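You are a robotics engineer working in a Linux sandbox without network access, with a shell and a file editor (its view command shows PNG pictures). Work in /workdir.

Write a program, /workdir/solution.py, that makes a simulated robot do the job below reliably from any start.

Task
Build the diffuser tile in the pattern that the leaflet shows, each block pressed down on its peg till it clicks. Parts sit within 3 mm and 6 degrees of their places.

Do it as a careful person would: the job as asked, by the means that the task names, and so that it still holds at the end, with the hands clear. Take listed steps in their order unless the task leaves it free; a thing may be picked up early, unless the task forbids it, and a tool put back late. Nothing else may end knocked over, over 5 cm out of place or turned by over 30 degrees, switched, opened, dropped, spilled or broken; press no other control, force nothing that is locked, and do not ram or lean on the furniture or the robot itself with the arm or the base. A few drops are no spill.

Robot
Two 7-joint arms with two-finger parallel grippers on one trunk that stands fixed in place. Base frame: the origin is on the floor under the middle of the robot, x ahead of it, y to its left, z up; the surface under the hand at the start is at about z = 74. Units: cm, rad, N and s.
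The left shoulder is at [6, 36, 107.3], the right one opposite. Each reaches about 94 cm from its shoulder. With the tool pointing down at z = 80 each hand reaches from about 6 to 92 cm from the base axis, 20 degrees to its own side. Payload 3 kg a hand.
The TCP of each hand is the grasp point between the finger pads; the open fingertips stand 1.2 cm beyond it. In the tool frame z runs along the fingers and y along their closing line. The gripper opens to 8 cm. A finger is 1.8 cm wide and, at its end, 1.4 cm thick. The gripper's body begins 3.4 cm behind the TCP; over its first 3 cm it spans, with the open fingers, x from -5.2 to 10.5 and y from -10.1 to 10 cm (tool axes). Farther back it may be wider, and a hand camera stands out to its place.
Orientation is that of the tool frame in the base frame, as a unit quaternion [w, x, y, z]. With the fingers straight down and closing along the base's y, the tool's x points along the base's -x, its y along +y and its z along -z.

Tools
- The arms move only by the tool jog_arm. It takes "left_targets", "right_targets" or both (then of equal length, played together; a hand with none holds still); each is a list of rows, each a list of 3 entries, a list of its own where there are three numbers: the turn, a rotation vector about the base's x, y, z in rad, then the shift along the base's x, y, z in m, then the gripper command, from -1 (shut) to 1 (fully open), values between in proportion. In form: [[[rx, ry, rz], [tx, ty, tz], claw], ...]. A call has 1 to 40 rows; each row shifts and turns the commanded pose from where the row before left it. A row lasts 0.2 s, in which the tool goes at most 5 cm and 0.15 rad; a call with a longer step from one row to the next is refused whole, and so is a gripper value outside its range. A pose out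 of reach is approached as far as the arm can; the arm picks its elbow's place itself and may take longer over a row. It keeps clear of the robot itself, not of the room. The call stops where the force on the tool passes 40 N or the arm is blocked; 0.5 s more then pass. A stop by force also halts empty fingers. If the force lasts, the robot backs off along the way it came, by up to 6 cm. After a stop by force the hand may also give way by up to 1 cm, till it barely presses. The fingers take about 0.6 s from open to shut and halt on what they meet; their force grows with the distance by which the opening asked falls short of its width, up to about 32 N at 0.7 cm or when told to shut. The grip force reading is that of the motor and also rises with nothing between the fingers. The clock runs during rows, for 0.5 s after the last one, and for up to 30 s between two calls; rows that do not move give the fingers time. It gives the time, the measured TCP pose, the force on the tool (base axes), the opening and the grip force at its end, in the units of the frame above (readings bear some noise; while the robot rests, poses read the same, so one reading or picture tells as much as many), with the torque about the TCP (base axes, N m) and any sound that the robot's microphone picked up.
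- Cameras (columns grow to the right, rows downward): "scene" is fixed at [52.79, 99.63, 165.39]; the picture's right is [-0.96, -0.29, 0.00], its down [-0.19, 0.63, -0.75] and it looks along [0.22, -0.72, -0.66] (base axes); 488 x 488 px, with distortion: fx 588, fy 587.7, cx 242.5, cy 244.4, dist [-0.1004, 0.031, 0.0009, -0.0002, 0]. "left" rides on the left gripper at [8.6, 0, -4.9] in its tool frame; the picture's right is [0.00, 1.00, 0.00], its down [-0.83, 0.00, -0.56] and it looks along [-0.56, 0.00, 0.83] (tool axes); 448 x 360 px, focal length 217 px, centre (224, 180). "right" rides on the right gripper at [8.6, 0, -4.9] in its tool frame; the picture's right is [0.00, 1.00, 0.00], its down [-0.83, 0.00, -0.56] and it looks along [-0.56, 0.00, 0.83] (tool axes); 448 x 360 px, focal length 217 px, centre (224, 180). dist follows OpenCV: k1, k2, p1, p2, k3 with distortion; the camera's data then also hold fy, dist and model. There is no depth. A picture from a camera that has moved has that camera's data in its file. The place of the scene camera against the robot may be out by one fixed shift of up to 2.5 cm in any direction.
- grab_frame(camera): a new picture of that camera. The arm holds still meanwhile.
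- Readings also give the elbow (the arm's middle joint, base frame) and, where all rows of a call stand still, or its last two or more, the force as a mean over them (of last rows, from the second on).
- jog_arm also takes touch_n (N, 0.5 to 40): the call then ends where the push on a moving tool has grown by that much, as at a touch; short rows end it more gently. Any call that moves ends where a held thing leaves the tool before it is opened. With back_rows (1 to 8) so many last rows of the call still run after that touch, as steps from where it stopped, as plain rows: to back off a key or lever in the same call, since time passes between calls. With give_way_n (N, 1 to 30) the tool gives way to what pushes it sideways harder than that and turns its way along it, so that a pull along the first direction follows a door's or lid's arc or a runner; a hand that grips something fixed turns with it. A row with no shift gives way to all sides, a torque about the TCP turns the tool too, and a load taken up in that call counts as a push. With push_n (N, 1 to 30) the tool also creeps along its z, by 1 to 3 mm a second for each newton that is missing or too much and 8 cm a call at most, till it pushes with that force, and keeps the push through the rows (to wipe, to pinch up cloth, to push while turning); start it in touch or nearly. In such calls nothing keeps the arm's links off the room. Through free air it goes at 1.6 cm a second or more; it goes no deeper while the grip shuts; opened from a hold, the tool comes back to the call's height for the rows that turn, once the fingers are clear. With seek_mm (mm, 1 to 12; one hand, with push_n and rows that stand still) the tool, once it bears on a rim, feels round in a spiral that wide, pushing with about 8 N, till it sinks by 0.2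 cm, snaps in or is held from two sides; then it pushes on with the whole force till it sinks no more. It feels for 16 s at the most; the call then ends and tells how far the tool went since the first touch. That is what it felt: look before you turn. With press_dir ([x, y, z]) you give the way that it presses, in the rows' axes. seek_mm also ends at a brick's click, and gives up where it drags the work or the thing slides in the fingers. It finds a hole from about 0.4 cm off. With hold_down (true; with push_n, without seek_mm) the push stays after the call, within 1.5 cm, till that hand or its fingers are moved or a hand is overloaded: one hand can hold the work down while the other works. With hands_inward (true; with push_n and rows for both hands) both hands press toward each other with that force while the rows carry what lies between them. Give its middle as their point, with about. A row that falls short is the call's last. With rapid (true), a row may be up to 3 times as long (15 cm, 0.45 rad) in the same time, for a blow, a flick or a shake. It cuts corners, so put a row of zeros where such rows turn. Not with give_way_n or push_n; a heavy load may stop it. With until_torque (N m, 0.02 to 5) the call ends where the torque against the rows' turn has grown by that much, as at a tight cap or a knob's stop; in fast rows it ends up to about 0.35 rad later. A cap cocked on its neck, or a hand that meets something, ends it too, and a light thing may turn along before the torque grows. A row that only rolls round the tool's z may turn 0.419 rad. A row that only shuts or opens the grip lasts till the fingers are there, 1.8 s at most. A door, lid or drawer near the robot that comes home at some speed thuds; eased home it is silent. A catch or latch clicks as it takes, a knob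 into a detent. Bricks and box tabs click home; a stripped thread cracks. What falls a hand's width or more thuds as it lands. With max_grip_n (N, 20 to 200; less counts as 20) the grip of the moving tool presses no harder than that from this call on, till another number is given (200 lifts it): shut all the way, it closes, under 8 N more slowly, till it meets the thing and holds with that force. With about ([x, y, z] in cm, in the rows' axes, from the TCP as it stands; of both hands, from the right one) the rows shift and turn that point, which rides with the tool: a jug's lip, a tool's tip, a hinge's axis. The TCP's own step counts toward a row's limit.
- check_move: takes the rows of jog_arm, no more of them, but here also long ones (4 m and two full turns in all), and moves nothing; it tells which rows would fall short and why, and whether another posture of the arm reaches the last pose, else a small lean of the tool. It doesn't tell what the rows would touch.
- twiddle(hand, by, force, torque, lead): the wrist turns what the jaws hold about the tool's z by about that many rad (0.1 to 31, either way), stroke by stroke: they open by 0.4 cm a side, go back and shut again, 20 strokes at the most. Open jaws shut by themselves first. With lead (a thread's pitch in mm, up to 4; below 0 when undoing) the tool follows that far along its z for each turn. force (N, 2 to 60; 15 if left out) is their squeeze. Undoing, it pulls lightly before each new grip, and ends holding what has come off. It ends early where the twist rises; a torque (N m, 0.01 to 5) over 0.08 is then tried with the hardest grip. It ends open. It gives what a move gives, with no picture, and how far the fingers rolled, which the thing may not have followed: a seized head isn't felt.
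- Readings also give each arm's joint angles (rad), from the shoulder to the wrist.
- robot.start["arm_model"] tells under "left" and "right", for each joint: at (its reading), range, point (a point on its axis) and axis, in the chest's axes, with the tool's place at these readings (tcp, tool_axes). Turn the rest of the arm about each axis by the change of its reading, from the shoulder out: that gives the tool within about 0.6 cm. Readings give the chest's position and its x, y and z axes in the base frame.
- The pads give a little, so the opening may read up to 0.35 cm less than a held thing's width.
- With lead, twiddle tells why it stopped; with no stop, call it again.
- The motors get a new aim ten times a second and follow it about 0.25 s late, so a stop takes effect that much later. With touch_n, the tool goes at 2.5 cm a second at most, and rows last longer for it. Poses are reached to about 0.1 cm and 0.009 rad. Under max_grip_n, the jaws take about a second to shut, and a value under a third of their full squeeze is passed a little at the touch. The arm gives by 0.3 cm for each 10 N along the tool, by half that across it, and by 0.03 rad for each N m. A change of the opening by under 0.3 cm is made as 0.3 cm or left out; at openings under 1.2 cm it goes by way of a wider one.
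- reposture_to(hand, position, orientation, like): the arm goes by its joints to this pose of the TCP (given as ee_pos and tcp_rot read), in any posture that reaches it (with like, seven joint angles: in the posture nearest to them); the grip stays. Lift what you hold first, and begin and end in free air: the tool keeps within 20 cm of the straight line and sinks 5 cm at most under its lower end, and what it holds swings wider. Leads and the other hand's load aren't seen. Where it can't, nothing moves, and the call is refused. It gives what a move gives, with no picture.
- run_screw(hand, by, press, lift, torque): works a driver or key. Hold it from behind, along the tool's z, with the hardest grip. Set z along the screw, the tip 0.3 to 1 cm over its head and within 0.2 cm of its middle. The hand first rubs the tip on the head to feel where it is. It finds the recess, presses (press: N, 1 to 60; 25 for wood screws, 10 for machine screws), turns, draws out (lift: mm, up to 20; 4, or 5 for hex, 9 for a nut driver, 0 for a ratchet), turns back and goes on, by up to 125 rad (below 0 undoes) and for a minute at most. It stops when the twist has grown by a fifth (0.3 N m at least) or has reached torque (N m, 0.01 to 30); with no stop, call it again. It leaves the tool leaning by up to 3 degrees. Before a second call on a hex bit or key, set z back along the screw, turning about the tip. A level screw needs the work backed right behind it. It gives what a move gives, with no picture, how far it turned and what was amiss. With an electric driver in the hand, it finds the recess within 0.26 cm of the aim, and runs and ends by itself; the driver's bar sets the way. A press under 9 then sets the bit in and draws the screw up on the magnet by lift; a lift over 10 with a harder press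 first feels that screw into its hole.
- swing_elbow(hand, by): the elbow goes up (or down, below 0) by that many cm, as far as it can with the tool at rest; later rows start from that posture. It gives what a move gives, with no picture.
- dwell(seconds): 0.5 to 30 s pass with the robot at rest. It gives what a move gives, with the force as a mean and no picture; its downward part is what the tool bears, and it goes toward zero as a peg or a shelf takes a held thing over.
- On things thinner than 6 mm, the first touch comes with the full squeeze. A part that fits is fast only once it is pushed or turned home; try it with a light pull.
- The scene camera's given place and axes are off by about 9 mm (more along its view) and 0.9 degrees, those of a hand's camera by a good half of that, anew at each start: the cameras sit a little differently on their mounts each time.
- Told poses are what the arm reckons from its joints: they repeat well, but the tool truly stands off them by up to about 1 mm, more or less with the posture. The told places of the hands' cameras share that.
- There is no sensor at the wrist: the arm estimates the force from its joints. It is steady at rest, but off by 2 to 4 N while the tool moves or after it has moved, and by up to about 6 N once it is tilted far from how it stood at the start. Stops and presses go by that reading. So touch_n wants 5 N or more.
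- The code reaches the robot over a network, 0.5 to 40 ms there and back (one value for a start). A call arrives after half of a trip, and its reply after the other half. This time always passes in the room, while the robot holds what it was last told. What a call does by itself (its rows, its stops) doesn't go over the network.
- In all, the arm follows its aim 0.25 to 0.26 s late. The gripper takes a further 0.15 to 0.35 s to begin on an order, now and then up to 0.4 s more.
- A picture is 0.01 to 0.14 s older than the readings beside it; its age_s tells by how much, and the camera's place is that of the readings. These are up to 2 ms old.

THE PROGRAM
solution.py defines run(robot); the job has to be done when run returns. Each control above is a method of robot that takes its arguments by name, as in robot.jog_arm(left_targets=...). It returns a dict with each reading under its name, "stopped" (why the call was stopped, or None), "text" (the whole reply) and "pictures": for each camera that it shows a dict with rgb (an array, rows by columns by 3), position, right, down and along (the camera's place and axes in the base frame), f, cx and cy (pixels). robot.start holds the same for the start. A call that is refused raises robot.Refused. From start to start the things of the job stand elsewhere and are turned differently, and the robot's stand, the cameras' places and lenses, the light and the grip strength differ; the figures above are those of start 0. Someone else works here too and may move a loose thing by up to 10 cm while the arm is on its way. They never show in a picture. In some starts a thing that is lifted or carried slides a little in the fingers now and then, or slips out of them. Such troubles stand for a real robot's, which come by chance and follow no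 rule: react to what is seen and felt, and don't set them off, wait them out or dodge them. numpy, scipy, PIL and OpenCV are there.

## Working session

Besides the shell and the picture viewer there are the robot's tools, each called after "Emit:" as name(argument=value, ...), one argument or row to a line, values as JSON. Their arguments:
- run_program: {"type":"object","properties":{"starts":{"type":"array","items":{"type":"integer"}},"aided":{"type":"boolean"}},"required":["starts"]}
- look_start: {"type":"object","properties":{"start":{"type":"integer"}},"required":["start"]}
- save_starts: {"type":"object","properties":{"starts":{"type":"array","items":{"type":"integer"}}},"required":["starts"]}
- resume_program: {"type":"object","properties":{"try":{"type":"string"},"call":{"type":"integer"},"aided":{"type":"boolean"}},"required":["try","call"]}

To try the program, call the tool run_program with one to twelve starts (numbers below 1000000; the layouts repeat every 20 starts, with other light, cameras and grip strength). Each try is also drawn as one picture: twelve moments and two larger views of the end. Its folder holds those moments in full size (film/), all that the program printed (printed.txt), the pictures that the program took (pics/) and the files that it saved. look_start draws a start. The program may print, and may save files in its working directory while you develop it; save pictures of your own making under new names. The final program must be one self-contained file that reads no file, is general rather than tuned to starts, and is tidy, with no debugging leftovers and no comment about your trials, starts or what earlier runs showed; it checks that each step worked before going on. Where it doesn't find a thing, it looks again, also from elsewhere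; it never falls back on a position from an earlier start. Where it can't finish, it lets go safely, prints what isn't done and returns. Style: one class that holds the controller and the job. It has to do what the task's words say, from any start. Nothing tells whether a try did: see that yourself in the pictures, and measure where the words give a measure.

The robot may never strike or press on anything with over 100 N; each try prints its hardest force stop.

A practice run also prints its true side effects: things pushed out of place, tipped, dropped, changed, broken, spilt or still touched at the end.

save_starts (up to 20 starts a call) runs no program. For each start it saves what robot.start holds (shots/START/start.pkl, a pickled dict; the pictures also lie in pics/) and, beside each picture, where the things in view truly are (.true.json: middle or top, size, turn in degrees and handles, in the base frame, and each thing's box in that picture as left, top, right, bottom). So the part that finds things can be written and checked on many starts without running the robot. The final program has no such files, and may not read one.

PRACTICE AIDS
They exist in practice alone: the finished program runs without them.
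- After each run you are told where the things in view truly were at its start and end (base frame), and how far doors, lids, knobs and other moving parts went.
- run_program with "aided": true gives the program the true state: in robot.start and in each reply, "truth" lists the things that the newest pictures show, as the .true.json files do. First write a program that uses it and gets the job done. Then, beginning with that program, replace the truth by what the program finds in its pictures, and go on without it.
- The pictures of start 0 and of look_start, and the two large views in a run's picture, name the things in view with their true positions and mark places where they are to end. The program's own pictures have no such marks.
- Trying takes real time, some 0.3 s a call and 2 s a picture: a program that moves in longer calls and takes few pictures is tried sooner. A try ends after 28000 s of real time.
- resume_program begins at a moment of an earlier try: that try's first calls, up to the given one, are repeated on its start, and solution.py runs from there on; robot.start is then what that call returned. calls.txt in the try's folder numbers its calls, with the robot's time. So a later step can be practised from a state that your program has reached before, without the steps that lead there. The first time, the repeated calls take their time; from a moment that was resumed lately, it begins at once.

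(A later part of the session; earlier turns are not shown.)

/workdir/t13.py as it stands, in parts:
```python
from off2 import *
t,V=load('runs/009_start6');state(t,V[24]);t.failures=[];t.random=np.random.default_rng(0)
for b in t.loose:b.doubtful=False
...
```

```bash
cd /workdir && sed -i 's/t.failures=\[\];t.random/del t.free_spots;t.failures=[];t.random/' t13.py && time python t13.py
```

```text
-- birch 90 0 3.2
birch [62.47 -4.28 77.56] [1. 0. 0.] None left -125 [0.41 0.   0.9 ] yaw -180 ax [ 0.57 -0.   -0.82] gap 0.80 -> [59.4   3.42 77.56] 1 [-0.49  0.3  -0.82] 0.3s
birch [59.4   3.42 77.56] [-0.85  0.52  0.  ] None left -90 [0.  0.  0.5] yaw -31 ax [ 0.  0. -1.] gap 1.30 -> [59.4   3.42 77.56] 1 [ 0.  0. -1.] 1.0s
birch [59.4   3.42 77.56] [-0.58  0.81  0.  ] None left -125 [-0.29  0.    0.41] yaw -54 ax [-0.33  0.47 -0.82] gap 0.88 -> [59.4   3.42 77.56] 1 [-0.33  0.47 -0.82] 1.0s
birch [59.4   3.42 77.56] [-0.58  0.81  0.  ] None left -125 [-0.29  0.    0.41] yaw -54 ax [-0.33  0.47 -0.82] gap 0.88 -> [59.4   3.42 77.56] 1 [-0.33  0.47 -0.82] 1.0s
birch [59.4   3.42 77.56] [-0.58  0.81  0.  ] None left -125 [-0.29  0.    0.41] yaw -54 ax [-0.33  0.47 -0.82] gap 0.88 -> [59.4   3.42 77.56] 1 [-0.33  0.47 -0.82] 1.0s
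birch [59.4   3.42 77.56] [-0.58  0.81  0.  ] None left -125 [-0.29  0.    0.41] yaw -54 ax [-0.33  0.47 -0.82] gap 0.88 -> [59.4   3.42 77.56] 1 [-0.33  0.47 -0.82] 1.0s
birch [59.4   3.42 77.56] [-0.58  0.81  0.  ] None left -125 [-0.29  0.    0.41] yaw -54 ax [-0.33  0.47 -0.82] gap 0.88 -> [59.4   3.42 77.56] 1 [-0.33  0.47 -0.82] 1.0s
birch [59.4   3.42 77.56] [-0.58  0.81  0.  ] None left -125 [-0.29  0.    0.41] yaw -54 ax [-0.33  0.47 -0.82] gap 0.88 -> [59.4   3.42 77.56] 1 [-0.33  0.47 -0.82] 1.0s
birch [59.4   3.42 77.56] [-0.58  0.81  0.  ] None left -125 [-0.29  0.    0.41] yaw -54 ax [-0.33  0.47 -0.82] gap 0.88 -> [59.4   3.42 77.56] 1 [-0.33  0.47 -0.82] 1.0s
birch [59.4   3.42 77.56] [-0.58  0.81  0.  ] None left -125 [-0.29  0.    0.41] yaw -54 ax [-0.33  0.47 -0.82] gap 0.88 -> [59.4   3.42 77.56] 1 [-0.33  0.47 -0.82] 1.0s
birch [59.4   3.42 77.56] [-0.58  0.81  0.  ] None left -125 [-0.29  0.    0.41] yaw -54 ax [-0.33  0.47 -0.82] gap 0.88 -> [59.4   3.42 77.56] 1 [-0.33  0.47 -0.82] 1.0s
birch [59.4   3.42 77.56] [-0.58  0.81  0.  ] None left -125 [-0.29  0.    0.41] yaw -54 ax [-0.33  0.47 -0.82] gap 0.88 -> [59.4   3.42 77.56] 1 [-0.33  0.47 -0.82] 1.0s
birch [59.4   3.42 77.56] [-0.58  0.81  0.  ] None left -125 [-0.29  0.    0.41] yaw -54 ax [-0.33  0.47 -0.82] gap 0.88 -> [59.4   3.42 77.56] 1 [-0.33  0.47 -0.82] 1.0s
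birch [59.4   3.42 77.56] [-0.58  0.81  0.  ] None left -125 [-0.29  0.    0.41] yaw -54 ax [-0.33  0.47 -0.82] gap 0.88 -> [59.4   3.42 77.56] 1 [-0.33  0.47 -0.82] 1.0s
birch [59.4   3.42 77.56] [-0.58  0.81  0.  ] None left -125 [-0.29  0.    0.41] yaw -54 ax [-0.33  0.47 -0.82] gap 0.88 -> [59.4   3.42 77.56] 1 [-0.33  0.47 -0.82] 1.0s
birch [59.4   3.42 77.56] [-0.58  0.81  0.  ] None left -125 [-0.29  0.    0.41] yaw -54 ax [-0.33  0.47 -0.82] gap 0.88 -> [59.4   3.42 77.56] 1 [-0.33  0.47 -0.82] 1.0s
birch [59.4   3.42 77.56] [-0.58  0.81  0.  ] None left -125 [-0.29  0.    0.41] yaw -54 ax [-0.33  0.47 -0.82] gap 0.88 -> [59.4   3.42 77.56] 1 [-0.33  0.47 -0.82] 1.0s
birch [59.4   3.42 77.56] [-0.58  0.81  0.  ] None left -125 [-0.29  0.    0.41] yaw -54 ax [-0.33  0.47 -0.82] gap 0.88 -> [59.4   3.42 77.56] 1 [-0.33  0.47 -0.82] 1.0s
birch [59.4   3.42 77.56] [-0.58  0.81  0.  ] None left -125 [-0.29  0.    0.41] yaw -54 ax [-0.33  0.47 -0.82] gap 0.88 -> [59.4   3.42 77.56] 1 [-0.33  0.47 -0.82] 1.0s
birch [59.4   3.42 77.56] [-0.58  0.81  0.  ] None left -125 [-0.29  0.    0.41] yaw -54 ax [-0.33  0.47 -0.82] gap 0.88 -> [59.4   3.42 77.56] 1 [-0.33  0.47 -0.82] 1.0s
birch [59.4   3.42 77.56] [-0.58  0.81  0.  ] None left -125 [-0.29  0.    0.41] yaw -54 ax [-0.33  0.47 -0.82] gap 0.88 -> [59.4   3.42 77.56] 1 [-0.33  0.47 -0.82] 1.0s
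birch [59.4   3.42 77.56] [-0.58  0.81  0.  ] None left -125 [-0.29  0.    0.41] yaw -54 ax [-0.33  0.47 -0.82] gap 0.88 -> [59.4   3.42 77.56] 1 [-0.33  0.47 -0.82] 1.0s
birch [59.4   3.42 77.56] [-0.58  0.81  0.  ] None left -125 [-0.29  0.    0.41] yaw -54 ax [-0.33  0.47 -0.82] gap 0.88 -> [59.4   3.42 77.56] 1 [-0.33  0.47 -0.82] 1.0s
birch [59.4   3.42 77.56] [-0.58  0.81  0.  ] None left -125 [-0.29  0.    0.41] yaw -54 ax [-0.33  0.47 -0.82] gap 0.88 -> [59.4   3.42 77.56] 1 [-0.33  0.47 -0.82] 0.9s
birch [59.4   3.42 77.56] [-0.58  0.81  0.  ] None left -125 [-0.29  0.    0.41] yaw -54 ax [-0.33  0.47 -0.82] gap 0.88 -> [59.4   3.42 77.56] 1 [-0.33  0.47 -0.82] 1.0s
birch [59.4   3.42 77.56] [-0.58  0.81  0.  ] None left -125 [-0.29  0.    0.41] yaw -54 ax [-0.33  0.47 -0.82] gap 0.88 -> [59.4   3.42 77.56] 1 [-0.33  0.47 -0.82] 0.9s
birch [59.4   3.42 77.56] [-0.58  0.81  0.  ] None left -125 [-0.29  0.    0.41] yaw -54 ax [-0.33  0.47 -0.82] gap 0.88 -> [59.4   3.42 77.56] 1 [-0.33  0.47 -0.82] 0.9s
birch [59.4   3.42 77.56] [-0.58  0.81  0.  ] None left -125 [-0.29  0.    0.41] yaw -54 ax [-0.33  0.47 -0.82] gap 0.88 -> [59.4   3.42 77.56] 1 [-0.33  0.47 -0.82] 0.9s
birch [59.4   3.42 77.56] [-0.58  0.81  0.  ] None left -125 [-0.29  0.    0.41] yaw -54 ax [-0.33  0.47 -0.82] gap 0.88 -> [59.4   3.42 77.56] 1 [-0.33  0.47 -0.82] 0.9s
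birch [59.4   3.42 77.56] [-0.58  0.81  0.  ] None left -125 [-0.29  0.    0.41] yaw -54 ax [-0.33  0.47 -0.82] gap 0.88 -> [59.4   3.42 77.56] 1 [-0.33  0.47 -0.82] 0.9s
birch [59.4   3.42 77.56] [-0.58  0.81  0.  ] None left -125 [-0.29  0.    0.41] yaw -54 ax [-0.33  0.47 -0.82] gap 0.88 -> [59.4   3.42 77.56] 1 [-0.33  0.47 -0.82] 0.9s
birch [59.4   3.42 77.56] [-0.58  0.81  0.  ] None left -125 [-0.29  0.    0.41] yaw -54 ax [-0.33  0.47 -0.82] gap 0.88 -> [59.4   3.42 77.56] 1 [-0.33  0.47 -0.82] 1.0s
birch [59.4   3.42 77.56] [-0.58  0.81  0.  ] None left -125 [-0.29  0.    0.41] yaw -54 ax [-0.33  0.47 -0.82] gap 0.88 -> [59.4   3.42 77.56] 1 [-0.33  0.47 -0.82] 0.9s
birch [59.4   3.42 77.56] [-0.58  0.81  0.  ] None left -125 [-0.29  0.    0.41] yaw -54 ax [-0.33  0.47 -0.82] gap 0.88 -> [59.4   3.42 77.56] 1 [-0.33  0.47 -0.82] 0.9s
birch [59.4   3.42 77.56] [-0.58  0.81  0.  ] None left -125 [-0.29  0.    0.41] yaw -54 ax [-0.33  0.47 -0.82] gap 0.88 -> [59.4   3.42 77.56] 1 [-0.33  0.47 -0.82] 0.9s
birch [59.4   3.42 77.56] [-0.58  0.81  0.  ] None left -125 [-0.29  0.    0.41] yaw -54 ax [-0.33  0.47 -0.82] gap 0.88 -> [59.4   3.42 77.56] 1 [-0.33  0.47 -0.82] 0.9s
birch [59.4   3.42 77.56] [-0.58  0.81  0.  ] None left -125 [-0.29  0.    0.41] yaw -54 ax [-0.33  0.47 -0.82] gap 0.88 -> [59.4   3.42 77.56] 1 [-0.33  0.47 -0.82] 1.0s
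birch [59.4   3.42 77.56] [-0.58  0.81  0.  ] None left -125 [-0.29  0.    0.41] yaw -54 ax [-0.33  0.47 -0.82] gap 0.88 -> [59.4   3.42 77.56] 1 [-0.33  0.47 -0.82] 1.0s
birch [59.4   3.42 77.56] [-0.58  0.81  0.  ] None left -125 [-0.29  0.    0.41] yaw -54 ax [-0.33  0.47 -0.82] gap 0.88 -> [59.4   3.42 77.56] 1 [-0.33  0.47 -0.82] 1.0s
birch [59.4   3.42 77.56] [-0.58  0.81  0.  ] None left -125 [-0.29  0.    0.41] yaw -54 ax [-0.33  0.47 -0.82] gap 0.88 -> [59.4   3.42 77.56] 1 [-0.33  0.47 -0.82] 1.0s
birch [59.4   3.42 77.56] [-0.58  0.81  0.  ] None left -125 [-0.29  0.    0.41] yaw -54 ax [-0.33  0.47 -0.82] gap 0.88 -> [59.4   3.42 77.56] 1 [-0.33  0.47 -0.82] 1.0s
birch [59.4   3.42 77.56] [-0.58  0.81  0.  ] None left -125 [-0.29  0.    0.41] yaw -54 ax [-0.33  0.47 -0.82] gap 0.88 -> [59.4   3.42 77.56] 1 [-0.33  0.47 -0.82] 1.0s
birch [59.4   3.42 77.56] [-0.58  0.81  0.  ] None left -125 [-0.29  0.    0.41] yaw -54 ax [-0.33  0.47 -0.82] gap 0.88 -> [59.4   3.42 77.56] 1 [-0.33  0.47 -0.82] 1.0s
birch [59.4   3.42 77.56] [-0.58  0.81  0.  ] None left -125 [-0.29  0.    0.41] yaw -54 ax [-0.33  0.47 -0.82] gap 0.88 -> [59.4   3.42 77.56] 1 [-0.33  0.47 -0.82] 1.0s
birch [59.4   3.42 77.56] [-0.58  0.81  0.  ] None left -125 [-0.29  0.    0.41] yaw -54 ax [-0.33  0.47 -0.82] gap 0.88 -> [59.4   3.42 77.56] 1 [-0.33  0.47 -0.82] 1.0s
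birch [59.4   3.42 77.56] [-0.58  0.81  0.  ] None left -125 [-0.29  0.    0.41] yaw -54 ax [-0.33  0.47 -0.82] gap 0.88 -> [59.4   3.42 77.56] 1 [-0.33  0.47 -0.82] 0.9s
birch [59.4   3.42 77.56] [-0.58  0.81  0.  ] None left -125 [-0.29  0.    0.41] yaw -54 ax [-0.33  0.47 -0.82] gap 0.88 -> [59.4   3.42 77.56] 1 [-0.33  0.47 -0.82] 0.9s
birch [59.4   3.42 77.56] [-0.58  0.81  0.  ] None left -125 [-0.29  0.    0.41] yaw -54 ax [-0.33  0.47 -0.82] gap 0.88 -> [59.4   3.42 77.56] 1 [-0.33  0.47 -0.82] 1.0s
birch [59.4   3.42 77.56] [-0.58  0.81  0.  ] None left -125 [-0.29  0.    0.41] yaw -54 ax [-0.33  0.47 -0.82] gap 0.88 -> [59.4   3.42 77.56] 1 [-0.33  0.47 -0.82] 1.0s
birch [59.4   3.42 77.56] [-0.58  0.81  0.  ] None left -125 [-0.29  0.    0.41] yaw -54 ax [-0.33  0.47 -0.82] gap 0.88 -> [59.4   3.42 77.56] 1 [-0.33  0.47 -0.82] 1.0s
birch [59.4   3.42 77.56] [-0.58  0.81  0.  ] None left -125 [-0.29  0.    0.41] yaw -54 ax [-0.33  0.47 -0.82] gap 0.88 -> [59.4   3.42 77.56] 1 [-0.33  0.47 -0.82] 1.0s
birch [59.4   3.42 77.56] [-0.58  0.81  0.  ] None left -125 [-0.29  0.    0.41] yaw -54 ax [-0.33  0.47 -0.82] gap 0.88 -> [59.4   3.42 77.56] 1 [-0.33  0.47 -0.82] 1.0s
birch [59.4   3.42 77.56] [-0.58  0.81  0.  ] None left -125 [-0.29  0.    0.41] yaw -54 ax [-0.33  0.47 -0.82] gap 0.88 -> [59.4   3.42 77.56] 1 [-0.33  0.47 -0.82] 1.0s
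birch [59.4   3.42 77.56] [-0.58  0.81  0.  ] None left -125 [-0.29  0.    0.41] yaw -54 ax [-0.33  0.47 -0.82] gap 0.88 -> [59.4   3.42 77.56] 1 [-0.33  0.47 -0.82] 1.0s
birch [59.4   3.42 77.56] [-0.58  0.81  0.  ] None left -125 [-0.29  0.    0.41] yaw -54 ax [-0.33  0.47 -0.82] gap 0.88 -> [59.4   3.42 77.56] 1 [-0.33  0.47 -0.82] 1.0s
birch [59.4   3.42 77.56] [-0.58  0.81  0.  ] None left -125 [-0.29  0.    0.41] yaw -54 ax [-0.33  0.47 -0.82] gap 0.88 -> [59.4   3.42 77.56] 1 [-0.33  0.47 -0.82] 1.0s
birch [59.4   3.42 77.56] [-0.58  0.81  0.  ] None left -125 [-0.29  0.    0.41] yaw -54 ax [-0.33  0.47 -0.82] gap 0.88 -> [59.4   3.42 77.56] 1 [-0.33  0.47 -0.82] 1.0s
-- birch 90 180 3.2
birch [62.47 -4.28 77.56] [-1.  0.  0.] None left 35 [0.08 0.   0.98] yaw -180 ax [ 0.82 -0.   -0.57] gap 0.88 -> [59.4   3.42 77.31] 0 [ 0.57  0.01 -0.82] 0.3s
-- birch 90 70 2.9
birch [62.47 -4.28 77.56] [0.34 0.94 0.  ] None left -100 [0.63 0.   1.33] yaw -110 ax [ 0.06  0.16 -0.98] gap 0.45 -> [59.4   3.42 77.56] 1 [-0.15  0.09 -0.98] 0.3s
birch [59.4   3.42 77.56] [-0.85  0.52  0.  ] None left -90 [0.  0.  0.5] yaw -31 ax [ 0.  0. -1.] gap 1.30 -> [59.4   3.42 77.56] 1 [ 0.  0. -1.] 1.0s
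birch [59.4   3.42 77.56] [-0.58  0.81  0.  ] None left -125 [-0.29  0.    0.41] yaw -54 ax [-0.33  0.47 -0.82] gap 0.88 -> [59.4   3.42 77.56] 1 [-0.33  0.47 -0.82] 1.0s
birch [59.4   3.42 77.56] [-0.58  0.81  0.  ] None left -125 [-0.29  0.    0.41] yaw -54 ax [-0.33  0.47 -0.82] gap 0.88 -> [59.4   3.42 77.56] 1 [-0.33  0.47 -0.82] 1.0s
birch [59.4   3.42 77.56] [-0.58  0.81  0.  ] None left -125 [-0.29  0.    0.41] yaw -54 ax [-0.33  0.47 -0.82] gap 0.88 -> [59.4   3.42 77.56] 1 [-0.33  0.47 -0.82] 1.0s
birch [59.4   3.42 77.56] [-0.58  0.81  0.  ] None left -125 [-0.29  0.    0.41] yaw -54 ax [-0.33  0.47 -0.82] gap 0.88 -> [59.4   3.42 77.56] 1 [-0.33  0.47 -0.82] 1.0s
birch [59.4   3.42 77.56] [-0.58  0.81  0.  ] None left -125 [-0.29  0.    0.41] yaw -54 ax [-0.33  0.47 -0.82] gap 0.88 -> [59.4   3.42 77.56] 1 [-0.33  0.47 -0.82] 1.0s
birch [59.4   3.42 77.56] [-0.58  0.81  0.  ] None left -125 [-0.29  0.    0.41] yaw -54 ax [-0.33  0.47 -0.82] gap 0.88 -> [59.4   3.42 77.56] 1 [-0.33  0.47 -0.82] 1.0s
birch [59.4   3.42 77.56] [-0.58  0.81  0.  ] None left -125 [-0.29  0.    0.41] yaw -54 ax [-0.33  0.47 -0.82] gap 0.88 -> [59.4   3.42 77.56] 1 [-0.33  0.47 -0.82] 1.0s
birch [59.4   3.42 77.56] [-0.58  0.81  0.  ] None left -125 [-0.29  0.    0.41] yaw -54 ax [-0.33  0.47 -0.82] gap 0.88 -> [59.4   3.42 77.56] 1 [-0.33  0.47 -0.82] 1.0s
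birch [59.4   3.42 77.56] [-0.58  0.81  0.  ] None left -125 [-0.29  0.    0.41] yaw -54 ax [-0.33  0.47 -0.82] gap 0.88 -> [59.4   3.42 77.56] 1 [-0.33  0.47 -0.82] 1.0s
birch [59.4   3.42 77.56] [-0.58  0.81  0.  ] None left -125 [-0.29  0.    0.41] yaw -54 ax [-0.33  0.47 -0.82] gap 0.88 -> [59.4   3.42 77.56] 1 [-0.33  0.47 -0.82] 1.0s
birch [59.4   3.42 77.56] [-0.58  0.81  0.  ] None left -125 [-0.29  0.    0.41] yaw -54 ax [-0.33  0.47 -0.82] gap 0.88 -> [59.4   3.42 77.56] 1 [-0.33  0.47 -0.82] 1.0s
birch [59.4   3.42 77.56] [-0.58  0.81  0.  ] None left -125 [-0.29  0.    0.41] yaw -54 ax [-0.33  0.47 -0.82] gap 0.88 -> [59.4   3.42 77.56] 1 [-0.33  0.47 -0.82] 1.0s
birch [59.4   3.42 77.56] [-0.58  0.81  0.  ] None left -125 [-0.29  0.    0.41] yaw -54 ax [-0.33  0.47 -0.82] gap 0.88 -> [59.4   3.42 77.56] 1 [-0.33  0.47 -0.82] 1.0s
birch [59.4   3.42 77.56] [-0.58  0.81  0.  ] None left -125 [-0.29  0.    0.41] yaw -54 ax [-0.33  0.47 -0.82] gap 0.88 -> [59.4   3.42 77.56] 1 [-0.33  0.47 -0.82] 1.0s
birch [59.4   3.42 77.56] [-0.58  0.81  0.  ] None left -125 [-0.29  0.    0.41] yaw -54 ax [-0.33  0.47 -0.82] gap 0.88 -> [59.4   3.42 77.56] 1 [-0.33  0.47 -0.82] 0.9s
birch [59.4   3.42 77.56] [-0.58  0.81  0.  ] None left -125 [-0.29  0.    0.41] yaw -54 ax [-0.33  0.47 -0.82] gap 0.88 -> [59.4   3.42 77.56] 1 [-0.33  0.47 -0.82] 0.9s
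birch [59.4   3.42 77.56] [-0.58  0.81  0.  ] None left -125 [-0.29  0.    0.41] yaw -54 ax [-0.33  0.47 -0.82] gap 0.88 -> [59.4   3.42 77.56] 1 [-0.33  0.47 -0.82] 1.0s
birch [59.4   3.42 77.56] [-0.58  0.81  0.  ] None left -125 [-0.29  0.    0.41] yaw -54 ax [-0.33  0.47 -0.82] gap 0.88 -> [59.4   3.42 77.56] 1 [-0.33  0.47 -0.82] 1.0s
birch [59.4   3.42 77.56] [-0.58  0.81  0.  ] None left -125 [-0.29  0.    0.41] yaw -54 ax [-0.33  0.47 -0.82] gap 0.88 -> [59.4   3.42 77.56] 1 [-0.33  0.47 -0.82] 1.0s
birch [59.4   3.42 77.56] [-0.58  0.81  0.  ] None left -125 [-0.29  0.    0.41] yaw -54 ax [-0.33  0.47 -0.82] gap 0.88 -> [59.4   3.42 77.56] 1 [-0.33  0.47 -0.82] 1.0s
birch [59.4   3.42 77.56] [-0.58  0.81  0.  ] None left -125 [-0.29  0.    0.41] yaw -54 ax [-0.33  0.47 -0.82] gap 0.88 -> [59.4   3.42 77.56] 1 [-0.33  0.47 -0.82] 0.9s
birch [59.4   3.42 77.56] [-0.58  0.81  0.  ] None left -125 [-0.29  0.    0.41] yaw -54 ax [-0.33  0.47 -0.82] gap 0.88 -> [59.4   3.42 77.56] 1 [-0.33  0.47 -0.82] 0.9s
birch [59.4   3.42 77.56] [-0.58  0.81  0.  ] None left -125 [-0.29  0.    0.41] yaw -54 ax [-0.33  0.47 -0.82] gap 0.88 -> [59.4   3.42 77.56] 1 [-0.33  0.47 -0.82] 0.9s
birch [59.4   3.42 77.56] [-0.58  0.81  0.  ] None left -125 [-0.29  0.    0.41] yaw -54 ax [-0.33  0.47 -0.82] gap 0.88 -> [59.4   3.42 77.56] 1 [-0.33  0.47 -0.82] 1.0s
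birch [59.4   3.42 77.56] [-0.58  0.81  0.  ] None left -125 [-0.29  0.    0.41] yaw -54 ax [-0.33  0.47 -0.82] gap 0.88 -> [59.4   3.42 77.56] 1 [-0.33  0.47 -0.82] 0.9s
birch [59.4   3.42 77.56] [-0.58  0.81  0.  ] None left -125 [-0.29  0.    0.41] yaw -54 ax [-0.33  0.47 -0.82] gap 0.88 -> [59.4   3.42 77.56] 1 [-0.33  0.47 -0.82] 1.0s
birch [59.4   3.42 77.56] [-0.58  0.81  0.  ] None left -125 [-0.29  0.    0.41] yaw -54 ax [-0.33  0.47 -0.82] gap 0.88 -> [59.4   3.42 77.56] 1 [-0.33  0.47 -0.82] 0.9s
birch [59.4   3.42 77.56] [-0.58  0.81  0.  ] None left -125 [-0.29  0.    0.41] yaw -54 ax [-0.33  0.47 -0.82] gap 0.88 -> [59.4   3.42 77.56] 1 [-0.33  0.47 -0.82] 0.9s
< truncated lines 92-174 >
...25 [-0.29  0.    0.41] yaw -54 ax [-0.33  0.47 -0.82] gap 0.88 -> [59.4   3.42 77.56] 1 [-0.33  0.47 -0.82] 0.9s
birch [59.4   3.42 77.56] [-0.58  0.81  0.  ] None left -125 [-0.29  0.    0.41] yaw -54 ax [-0.33  0.47 -0.82] gap 0.88 -> [59.4   3.42 77.56] 1 [-0.33  0.47 -0.82] 0.9s
birch [59.4   3.42 77.56] [-0.58  0.81  0.  ] None left -125 [-0.29  0.    0.41] yaw -54 ax [-0.33  0.47 -0.82] gap 0.88 -> [59.4   3.42 77.56] 1 [-0.33  0.47 -0.82] 0.9s
== normal
birch [64.42 41.11 77.34] [-0.  0.  1.] (0, 1) left 0 [0.   0.   1.45] yaw -1 ax [ 0. -0. -1.] gap 0.78 0.5s
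birch [64.47 -4.28 77.31] [-0.  0.  1.] (1, 3) left 0 [0.   0.   1.45] yaw -8 ax [ 0. -0. -1.] gap 0.73 0.4s
birch [ 64.49 -11.6   77.27] [-0. -0.  1.] (1, 0) left 0 [0.   0.   1.45] yaw -4 ax [ 0.  0. -1.] gap 1.80 0.3s
cedar [64.57 26.58 78.48] [-0. -0.  1.] None left 0 [0.  0.  2.2] yaw -3 ax [ 0.  0. -1.] gap 1.07 -> [59.4  -4.15 78.56] 0 [ 0.  0. -1.] 1.0s
birch [64.51 33.9  77.26] [-0.  0.  1.] (3, 2) left 5 [0.13 0.   1.44] yaw -5 ax [ 0.09 -0.01 -1.  ] gap 1.87 0.1s
-- cedar 90 0 6.2
cedar [57.4  -4.15 77.56] [1. 0. 0.] None left -55 [0.29 0.   0.41] yaw -180 ax [-0.57 -0.   -0.82] gap 0.39 -> [59.4  -4.15 78.56] 0 [ 0.82  0.01 -0.57] 0.5s
-- cedar 90 180 6.2
cedar [57.4  -4.15 77.56] [-1.  0.  0.] None left 35 [0.79 0.   2.01] yaw -180 ax [ 0.82 -0.   -0.57] gap 0.88 -> [59.4  -4.15 78.56] 0 [ 0.01 -0.57 -0.82] 0.4s
-- cedar 90 70 6.2
cedar [57.4  -4.15 77.56] [0.34 0.94 0.  ] None left -55 [0.29 0.   0.41] yaw -110 ax [-0.2  -0.54 -0.82] gap 0.39 -> [59.4  -4.15 78.56] 0 [ 0.82  0.01 -0.57] 0.5s
-- cedar 180 10 6.3
cedar [57.4  -4.15 78.56] [ 0.  0. -1.] None left 150 [-0.62  0.    2.07] yaw -80 ax [-0.09  0.49 -0.87] gap 3.03 -> [59.4  -4.15 78.56] 2 [ 0.3   0.4  -0.87] 1.6s
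cedar [59.4  -4.15 78.56] [-0.  0. -1.] None left -170 [-0.13  0.    2.15] yaw -37 ax [ 0.14 -0.1  -0.98] gap 3.41 -> [59.4  -4.15 78.56] 2 [ 0.14 -0.1  -0.98] 1.7s
cedar [59.4  -4.15 78.56] [-0.  0. -1.] None left -170 [-0.13  0.    2.15] yaw -37 ax [ 0.14 -0.1  -0.98] gap 3.41 -> [59.4  -4.15 78.56] 2 [ 0.14 -0.1  -0.98] 1.6s
cedar [59.4  -4.15 78.56] [-0.  0. -1.] None left -170 [-0.13  0.    2.15] yaw -37 ax [ 0.14 -0.1  -0.98] gap 3.41 -> [59.4  -4.15 78.56] 2 [ 0.14 -0.1  -0.98] 1.6s
cedar [59.4  -4.15 78.56] [-0.  0. -1.] None left -170 [-0.13  0.    2.15] yaw -37 ax [ 0.14 -0.1  -0.98] gap 3.41 -> [59.4  -4.15 78.56] 2 [ 0.14 -0.1  -0.98] 1.6s
cedar [59.4  -4.15 78.56] [-0.  0. -1.] None left -170 [-0.13  0.    2.15] yaw -37 ax [ 0.14 -0.1  -0.98] gap 3.41 -> [59.4  -4.15 78.56] 2 [ 0.14 -0.1  -0.98] 1.6s
cedar [59.4  -4.15 78.56] [-0.  0. -1.] None left -170 [-0.13  0.    2.15] yaw -37 ax [ 0.14 -0.1  -0.98] gap 3.41 -> [59.4  -4.15 78.56] 2 [ 0.14 -0.1  -0.98] 1.7s
cedar [59.4  -4.15 78.56] [-0.  0. -1.] None left -170 [-0.13  0.    2.15] yaw -37 ax [ 0.14 -0.1  -0.98] gap 3.41 -> [59.4  -4.15 78.56] 2 [ 0.14 -0.1  -0.98] 1.7s
cedar [59.4  -4.15 78.56] [-0.  0. -1.] None left -170 [-0.13  0.    2.15] yaw -37 ax [ 0.14 -0.1  -0.98] gap 3.41 -> [59.4  -4.15 78.56] 2 [ 0.14 -0.1  -0.98] 1.7s
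cedar [59.4  -4.15 78.56] [-0.  0. -1.] None left -170 [-0.13  0.    2.15] yaw -37 ax [ 0.14 -0.1  -0.98] gap 3.41 -> [59.4  -4.15 78.56] 2 [ 0.14 -0.1  -0.98] 1.7s
cedar [59.4  -4.15 78.56] [-0.  0. -1.] None left -170 [-0.13  0.    2.15] yaw -37 ax [ 0.14 -0.1  -0.98] gap 3.41 -> [59.4  -4.15 78.56] 2 [ 0.14 -0.1  -0.98] 1.6s
cedar [59.4  -4.15 78.56] [-0.  0. -1.] None left -170 [-0.13  0.    2.15] yaw -37 ax [ 0.14 -0.1  -0.98] gap 3.41 -> [59.4  -4.15 78.56] 2 [ 0.14 -0.1  -0.98] 1.7s
cedar [59.4  -4.15 78.56] [-0.  0. -1.] None left -170 [-0.13  0.    2.15] yaw -37 ax [ 0.14 -0.1  -0.98] gap 3.41 -> [59.4  -4.15 78.56] 2 [ 0.14 -0.1  -0.98] 1.6s
cedar [59.4  -4.15 78.56] [-0.  0. -1.] None left -170 [-0.13  0.    2.15] yaw -37 ax [ 0.14 -0.1  -0.98] gap 3.41 -> [59.4  -4.15 78.56] 2 [ 0.14 -0.1  -0.98] 1.7s
cedar [59.4  -4.15 78.56] [-0.  0. -1.] None left -170 [-0.13  0.    2.15] yaw -37 ax [ 0.14 -0.1  -0.98] gap 3.41 -> [59.4  -4.15 78.56] 2 [ 0.14 -0.1  -0.98] 1.6s
cedar [59.4  -4.15 78.56] [-0.  0. -1.] None left -170 [-0.13  0.    2.15] yaw -37 ax [ 0.14 -0.1  -0.98] gap 3.41 -> [59.4  -4.15 78.56] 2 [ 0.14 -0.1  -0.98] 1.7s
cedar [59.4  -4.15 78.56] [-0.  0. -1.] None left -170 [-0.13  0.    2.15] yaw -37 ax [ 0.14 -0.1  -0.98] gap 3.41 -> [59.4  -4.15 78.56] 2 [ 0.14 -0.1  -0.98] 1.7s
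cedar [59.4  -4.15 78.56] [-0.  0. -1.] None left -170 [-0.13  0.    2.15] yaw -37 ax [ 0.14 -0.1  -0.98] gap 3.41 -> [59.4  -4.15 78.56] 2 [ 0.14 -0.1  -0.98] 1.7s
cedar [59.4  -4.15 78.56] [-0.  0. -1.] None left -170 [-0.13  0.    2.15] yaw -37 ax [ 0.14 -0.1  -0.98] gap 3.41 -> [59.4  -4.15 78.56] 2 [ 0.14 -0.1  -0.98] 1.7s
cedar [59.4  -4.15 78.56] [-0.  0. -1.] None left -170 [-0.13  0.    2.15] yaw -37 ax [ 0.14 -0.1  -0.98] gap 3.41 -> [59.4  -4.15 78.56] 2 [ 0.14 -0.1  -0.98] 1.7s
cedar [59.4  -4.15 78.56] [-0.  0. -1.] None left -170 [-0.13  0.    2.15] yaw -37 ax [ 0.14 -0.1  -0.98] gap 3.41 -> [59.4  -4.15 78.56] 2 [ 0.14 -0.1  -0.98] 1.7s
cedar [59.4  -4.15 78.56] [-0.  0. -1.] None left -170 [-0.13  0.    2.15] yaw -37 ax [ 0.14 -0.1  -0.98] gap 3.41 -> [59.4  -4.15 78.56] 2 [ 0.14 -0.1  -0.98] 1.7s
cedar [59.4  -4.15 78.56] [-0.  0. -1.] None left -170 [-0.13  0.    2.15] yaw -37 ax [ 0.14 -0.1  -0.98] gap 3.41 -> [59.4  -4.15 78.56] 2 [ 0.14 -0.1  -0.98] 1.7s
cedar [59.4  -4.15 78.56] [-0.  0. -1.] None left -170 [-0.13  0.    2.15] yaw -37 ax [ 0.14 -0.1  -0.98] gap 3.41 -> [59.4  -4.15 78.56] 2 [ 0.14 -0.1  -0.98] 1.7s
cedar [59.4  -4.15 78.56] [-0.  0. -1.] None left -170 [-0.13  0.    2.15] yaw -37 ax [ 0.14 -0.1  -0.98] gap 3.41 -> [59.4  -4.15 78.56] 2 [ 0.14 -0.1  -0.98] 1.7s
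cedar [59.4  -4.15 78.56] [-0.  0. -1.] None left -170 [-0.13  0.    2.15] yaw -37 ax [ 0.14 -0.1  -0.98] gap 3.41 -> [59.4  -4.15 78.56] 2 [ 0.14 -0.1  -0.98] 1.7s
cedar [59.4  -4.15 78.56] [-0.  0. -1.] None left -170 [-0.13  0.    2.15] yaw -37 ax [ 0.14 -0.1  -0.98] gap 3.41 -> [59.4  -4.15 78.56] 2 [ 0.14 -0.1  -0.98] 1.7s
cedar [59.4  -4.15 78.56] [-0.  0. -1.] None left -170 [-0.13  0.    2.15] yaw -37 ax [ 0.14 -0.1  -0.98] gap 3.41 -> [59.4  -4.15 78.56] 2 [ 0.14 -0.1  -0.98] 1.7s
cedar [59.4  -4.15 78.56] [-0.  0. -1.] None left -170 [-0.13  0.    2.15] yaw -37 ax [ 0.14 -0.1  -0.98] gap 3.41 -> [59.4  -4.15 78.56] 2 [ 0.14 -0.1  -0.98] 1.7s
cedar [59.4  -4.15 78.56] [-0.  0. -1.] None left -170 [-0.13  0.    2.15] yaw -37 ax [ 0.14 -0.1  -0.98] gap 3.41 -> [59.4  -4.15 78.56] 2 [ 0.14 -0.1  -0.98] 1.6s
cedar [59.4  -4.15 78.56] [-0.  0. -1.] None left -170 [-0.13  0.    2.15] yaw -37 ax [ 0.14 -0.1  -0.98] gap 3.41 -> [59.4  -4.15 78.56] 2 [ 0.14 -0.1  -0.98] 1.7s
cedar [59.4  -4.15 78.56] [-0.  0. -1.] None left -170 [-0.13  0.    2.15] yaw -37 ax [ 0.14 -0.1  -0.98] gap 3.41 -> [59.4  -4.15 78.56] 2 [ 0.14 -0.1  -0.98] 1.7s
cedar [59.4  -4.15 78.56] [-0.  0. -1.] None left -170 [-0.13  0.    2.15] yaw -37 ax [ 0.14 -0.1  -0.98] gap 3.41 -> [59.4  -4.15 78.56] 2 [ 0.14 -0.1  -0.98] 1.7s
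cedar [59.4  -4.15 78.56] [-0.  0. -1.] None left -170 [-0.13  0.    2.15] yaw -37 ax [ 0.14 -0.1  -0.98] gap 3.41 -> [59.4  -4.15 78.56] 2 [ 0.14 -0.1  -0.98] 1.7s
cedar [59.4  -4.15 78.56] [-0.  0. -1.] None left -170 [-0.13  0.    2.15] yaw -37 ax [ 0.14 -0.1  -0.98] gap 3.41 -> [59.4  -4.15 78.56] 2 [ 0.14 -0.1  -0.98] 1.7s
cedar [59.4  -4.15 78.56] [-0.  0. -1.] None left -170 [-0.13  0.    2.15] yaw -37 ax [ 0.14 -0.1  -0.98] gap 3.41 -> [59.4  -4.15 78.56] 2 [ 0.14 -0.1  -0.98] 1.7s
cedar [59.4  -4.15 78.56] [-0.  0. -1.] None left -170 [-0.13  0.    2.15] yaw -37 ax [ 0.14 -0.1  -0.98] gap 3.41 -> [59.4  -4.15 78.56] 2 [ 0.14 -0.1  -0.98] 1.6s
cedar [59.4  -4.15 78.56] [-0.  0. -1.] None left -170 [-0.13  0.    2.15] yaw -37 ax [ 0.14 -0.1  -0.98] gap 3.41 -> [59.4  -4.15 78.56] 2 [ 0.14 -0.1  -0.98] 1.7s
cedar [59.4  -4.15 78.56] [-0.  0. -1.] None left -170 [-0.13  0.    2.15] yaw -37 ax [ 0.14 -0.1  -0.98] gap 3.41 -> [59.4  -4.15 78.56] 2 [ 0.14 -0.1  -0.98] 1.7s
cedar [59.4  -4.15 78.56] [-0.  0. -1.] None left -170 [-0.13  0.    2.15] yaw -37 ax [ 0.14 -0.1  -0.98] gap 3.41 -> [59.4  -4.15 78.56] 2 [ 0.14 -0.1  -0.98] 1.7s
cedar [59.4  -4.15 78.56] [-0.  0. -1.] None left -170 [-0.13  0.    2.15] yaw -37 ax [ 0.14 -0.1  -0.98] gap 3.41 -> [59.4  -4.15 78.56] 2 [ 0.14 -0.1  -0.98] 1.7s
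cedar [59.4  -4.15 78.56] [-0.  0. -1.] None left -170 [-0.13  0.    2.15] yaw -37 ax [ 0.14 -0.1  -0.98] gap 3.41 -> [59.4  -4.15 78.56] 2 [ 0.14 -0.1  -0.98] 1.7s
cedar [59.4  -4.15 78.56] [-0.  0. -1.] None left -170 [-0.13  0.    2.15] yaw -37 ax [ 0.14 -0.1  -0.98] gap 3.41 -> [59.4  -4.15 78.56] 2 [ 0.14 -0.1  -0.98] 1.7s
cedar [59.4  -4.15 78.56] [-0.  0. -1.] None left -170 [-0.13  0.    2.15] yaw -37 ax [ 0.14 -0.1  -0.98] gap 3.41 -> [59.4  -4.15 78.56] 2 [ 0.14 -0.1  -0.98] 1.6s
cedar [59.4  -4.15 78.56] [-0.  0. -1.] None left -170 [-0.13  0.    2.15] yaw -37 ax [ 0.14 -0.1  -0.98] gap 3.41 -> [59.4  -4.15 78.56] 2 [ 0.14 -0.1  -0.98] 1.7s
cedar [59.4  -4.15 78.56] [-0.  0. -1.] None left -170 [-0.13  0.    2.15] yaw -37 ax [ 0.14 -0.1  -0.98] gap 3.41 -> [59.4  -4.15 78.56] 2 [ 0.14 -0.1  -0.98] 1.6s
cedar [59.4  -4.15 78.56] [-0.  0. -1.] None left -170 [-0.13  0.    2.15] yaw -37 ax [ 0.14 -0.1  -0.98] gap 3.41 -> [59.4  -4.15 78.56] 2 [ 0.14 -0.1  -0.98] 1.7s
cedar [59.4  -4.15 78.56] [-0.  0. -1.] None left -170 [-0.13  0.    2.15] yaw -37 ax [ 0.14 -0.1  -0.98] gap 3.41 -> [59.4  -4.15 78.56] 2 [ 0.14 -0.1  -0.98] 1.7s
cedar [59.4  -4.15 78.56] [-0.  0. -1.] None left -170 [-0.13  0.    2.15] yaw -37 ax [ 0.14 -0.1  -0.98] gap 3.41 -> [59.4  -4.15 78.56] 2 [ 0.14 -0.1  -0.98] 1.6s
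cedar [59.4  -4.15 78.56] [-0.  0. -1.] None left -170 [-0.13  0.    2.15] yaw -37 ax [ 0.14 -0.1  -0.98] gap 3.41 -> [59.4  -4.15 78.56] 2 [ 0.14 -0.1  -0.98] 1.6s
cedar [59.4  -4.15 78.56] [-0.  0. -1.] None left -170 [-0.13  0.    2.15] yaw -37 ax [ 0.14 -0.1  -0.98] gap 3.41 -> [59.4  -4.15 78.56] 2 [ 0.14 -0.1  -0.98] 1.6s
cedar [59.4  -4.15 78.56] [-0.  0. -1.] None left -170 [-0.13  0.    2.15] yaw -37 ax [ 0.14 -0.1  -0.98] gap 3.41 -> [59.4  -4.15 78.56] 2 [ 0.14 -0.1  -0.98] 1.6s
cedar [59.4  -4.15 78.56] [-0.  0. -1.] None left -170 [-0.13  0.    2.15] yaw -37 ax [ 0.14 -0.1  -0.98] gap 3.41 -> [59.4  -4.15 78.56] 2 [ 0.14 -0.1  -0.98] 1.6s
cedar [59.4  -4.15 78.56] [-0.  0. -1.] None left -170 [-0.13  0.    2.15] yaw -37 ax [ 0.14 -0.1  -0.98] gap 3.41 -> [59.4  -4.15 78.56] 2 [ 0.14 -0.1  -0.98] 1.6s
cedar [59.4  -4.15 78.56] [-0.  0. -1.] None left -170 [-0.13  0.    2.15] yaw -37 ax [ 0.14 -0.1  -0.98] gap 3.41 -> [59.4  -4.15 78.56] 2 [ 0.14 -0.1  -0.98] 1.7s
cedar [59.4  -4.15 78.56] [-0.  0. -1.] None left -170 [-0.13  0.    2.15] yaw -37 ax [ 0.14 -0.1  -0.98] gap 3.41 -> [59.4  -4.15 78.56] 2 [ 0.14 -0.1  -0.98] 1.6s
cedar [59.4  -4.15 78.56] [-0.  0. -1.] None left -170 [-0.13  0.    2.15] yaw -37 ax [ 0.14 -0.1  -0.98] gap 3.41 -> [59.4  -4.15 78.56] 2 [ 0.14 -0.1  -0.98] 1.6s
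== normal
cedar [59.4  -4.15 78.56] [0. 0. 1.] (2, 3) left 0 [0.  0.  2.2] yaw -89 ax [ 0.  0. -1.] gap 1.87 0.5s
cedar [ 73.5  -18.82  78.52] [0. 0. 1.] (0, 2) right 10 [0.38 0.   2.17] yaw 92 ax [-0.01  0.17 -0.98] gap 3.35 0.4s
cedar [73.35 41.18 78.62] [-0. -0.  1.] (3, 0) left 20 [0.75 0.   2.07] yaw -97 ax [-0.04 -0.34 -0.94] gap 3.20 0.3s
cedar [ 73.5  -11.61  78.52] [-0. -0.  1.] (1, 1) right -5 [-0.24  0.    2.69] yaw 94 ax [ 0.01 -0.09 -1.  ] gap 0.51 0.2s
-- oak 90 0 4.0
oak [71.49 -4.29 77.56] [1. 0. 0.] None right 90 [-0.   0.   0.5] yaw 0 ax [ 0.  0. -1.] gap 0.60 -> [62.23 -7.94 77.56] 1 [-0.  0. -1.] 0.5s
oak [62.23 -7.94 77.56] [-1.   -0.06  0.  ] None left 50 [0.96 0.   1.46] yaw -176 ax [ 0.64  0.04 -0.77] gap 1.00 -> [59.4  -4.15 79.81] 0 [ 0.01 -0.77 -0.64] 0.6s
-- oak 90 180 4.0
oak [71.49 -4.29 77.56] [-1.  0.  0.] None left -55 [0.69 0.   0.98] yaw -0 ax [ 0.57  0.   -0.82] gap 1.00 -> [59.4  -4.15 79.81] 0 [ 0.82  0.01 -0.57] 0.6s
-- oak 90 70 1.5
oak [71.49 -4.29 77.56] [0.34 0.94 0.  ] None right 120 [-2.65  0.    2.11] yaw 70 ax [ 0.17  0.47 -0.87] gap 0.63 -> [62.23 -7.94 77.56] 1 [-0.5  -0.03 -0.87] 0.4s
oak [62.23 -7.94 77.56] [-1.   -0.06  0.  ] None left 50 [0.96 0.   1.46] yaw -176 ax [ 0.64  0.04 -0.77] gap 1.00 -> [59.4  -4.15 79.81] 0 [ 0.01 -0.77 -0.64] 0.6s
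-- oak 180 10 3.9
oak [71.49 -4.29 79.81] [ 0.  0. -1.] None right -130 [0.96 0.   1.46] yaw 10 ax [ 0.75  0.13 -0.64] gap 0.92 -> [ 62.23 -11.73  77.56] 1 [-0.64 -0.   -0.77] 0.9s
oak [ 62.23 -11.73  77.56] [-1.   -0.01  0.  ] None left 50 [0.96 0.   1.46] yaw -180 ax [ 0.64  0.   -0.77] gap 1.00 -> [59.4  -4.15 79.81] 0 [ 0.01 -0.77 -0.64] 0.6s
== normal
oak [73.49 -4.29 79.82] [-0. -0.  1.] (0, 3) left 5 [0.3  0.   3.44] yaw 1 ax [ 0.09  0.   -1.  ] gap 2.31 0.5s
oak [ 82.55 -11.6   79.73] [-0. -0.  1.] (0, 0) right 10 [0.6 0.  3.4] yaw 86 ax [ 0.01  0.17 -0.98] gap 2.26 0.4s
oak [73.44 26.64 79.98] [-0. -0.  1.] (3, 1) left 10 [0.69 0.   3.89] yaw 4 ax [ 0.17  0.01 -0.98] gap 0.74 0.2s
oak [73.46 33.97 79.76] [-0. -0.  1.] (2, 2) left 0 [0.   0.   3.45] yaw 6 ax [ 0.  0. -1.] gap 1.62 0.1s
-- walnut 90 0 4.2
walnut [82.61 -4.23 77.56] [1. 0. 0.] None right 110 [-3.91  0.    2.7 ] yaw 0 ax [ 0.34  0.   -0.94] gap 0.38 -> [ 62.23 -11.73  77.56] 1 [-0.34 -0.   -0.94] 0.4s
walnut [ 62.23 -11.73  77.56] [-1.   -0.01  0.  ] None right -55 [0.69 0.   0.98] yaw 0 ax [ 0.57  0.   -0.82] gap 1.09 -> [59.4  -7.94 81.06] 0 [ 0.82  0.01 -0.57] 0.4s
-- walnut 90 180 4.2
walnut [82.61 -4.23 77.56] [-1.  0.  0.] None right -70 [-3.91  0.    2.7 ] yaw -0 ax [ 0.34  0.   -0.94] gap 0.38 -> [62.23 -7.94 77.56] 1 [ 0.31  0.15 -0.94] 0.4s
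walnut [62.23 -7.94 77.56] [-0.89 -0.45  0.  ] None right -55 [0.69 0.   0.98] yaw 27 ax [ 0.51  0.26 -0.82] gap 1.09 -> [59.4  -7.94 81.06] 0 [ 0.82  0.01 -0.57] 0.5s
-- walnut 90 70 0.4
walnut [82.61 -4.23 77.56] [0.34 0.94 0.  ] None right 115 [0.21 0.   0.45] yaw 70 ax [ 0.14  0.4  -0.91] gap 1.03 -> [ 62.23 -11.73  77.56] 1 [-0.42 -0.   -0.91] 0.4s
walnut [ 62.23 -11.73  77.56] [-1.   -0.01  0.  ] None right -55 [0.69 0.   0.98] yaw 0 ax [ 0.57  0.   -0.82] gap 1.09 -> [59.4  -7.94 81.06] 0 [ 0.82  0.01 -0.57] 0.4s
-- walnut 180 10 3.9
walnut [82.61 -4.23 81.06] [ 0.  0. -1.] None right -125 [3.48 0.   3.05] yaw 10 ax [ 0.81  0.14 -0.57] gap 2.39 -> [ 62.23 -15.51  77.56] 1 [-0.57  0.03 -0.82] 0.5s
walnut [ 62.23 -15.51  77.56] [-1.    0.05  0.  ] None right -55 [0.69 0.   0.98] yaw -3 ax [ 0.57 -0.03 -0.82] gap 1.09 -> [59.4  -7.94 81.06] 0 [ 0.82  0.01 -0.57] 0.4s
== normal
walnut [82.46 34.04 81.08] [-0. -0.  1.] (1, 2) left 0 [0.  0.  4.7] yaw -91 ax [ 0.  0. -1.] gap 3.08 0.3s
walnut [82.46 26.73 81.15] [-0. -0.  1.] (3, 3) left 5 [0.41 0.   4.68] yaw -6 ax [ 0.09 -0.01 -1.  ] gap 3.02 0.2s
walnut [82.61 -4.23 80.98] [-0. -0.  1.] (2, 0) right 20 [1.61 0.   4.42] yaw 2 ax [ 0.34  0.01 -0.94] gap 2.30 0.1s
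real	4m30.228s
user	4m28.024s
sys	0m2.247s
```

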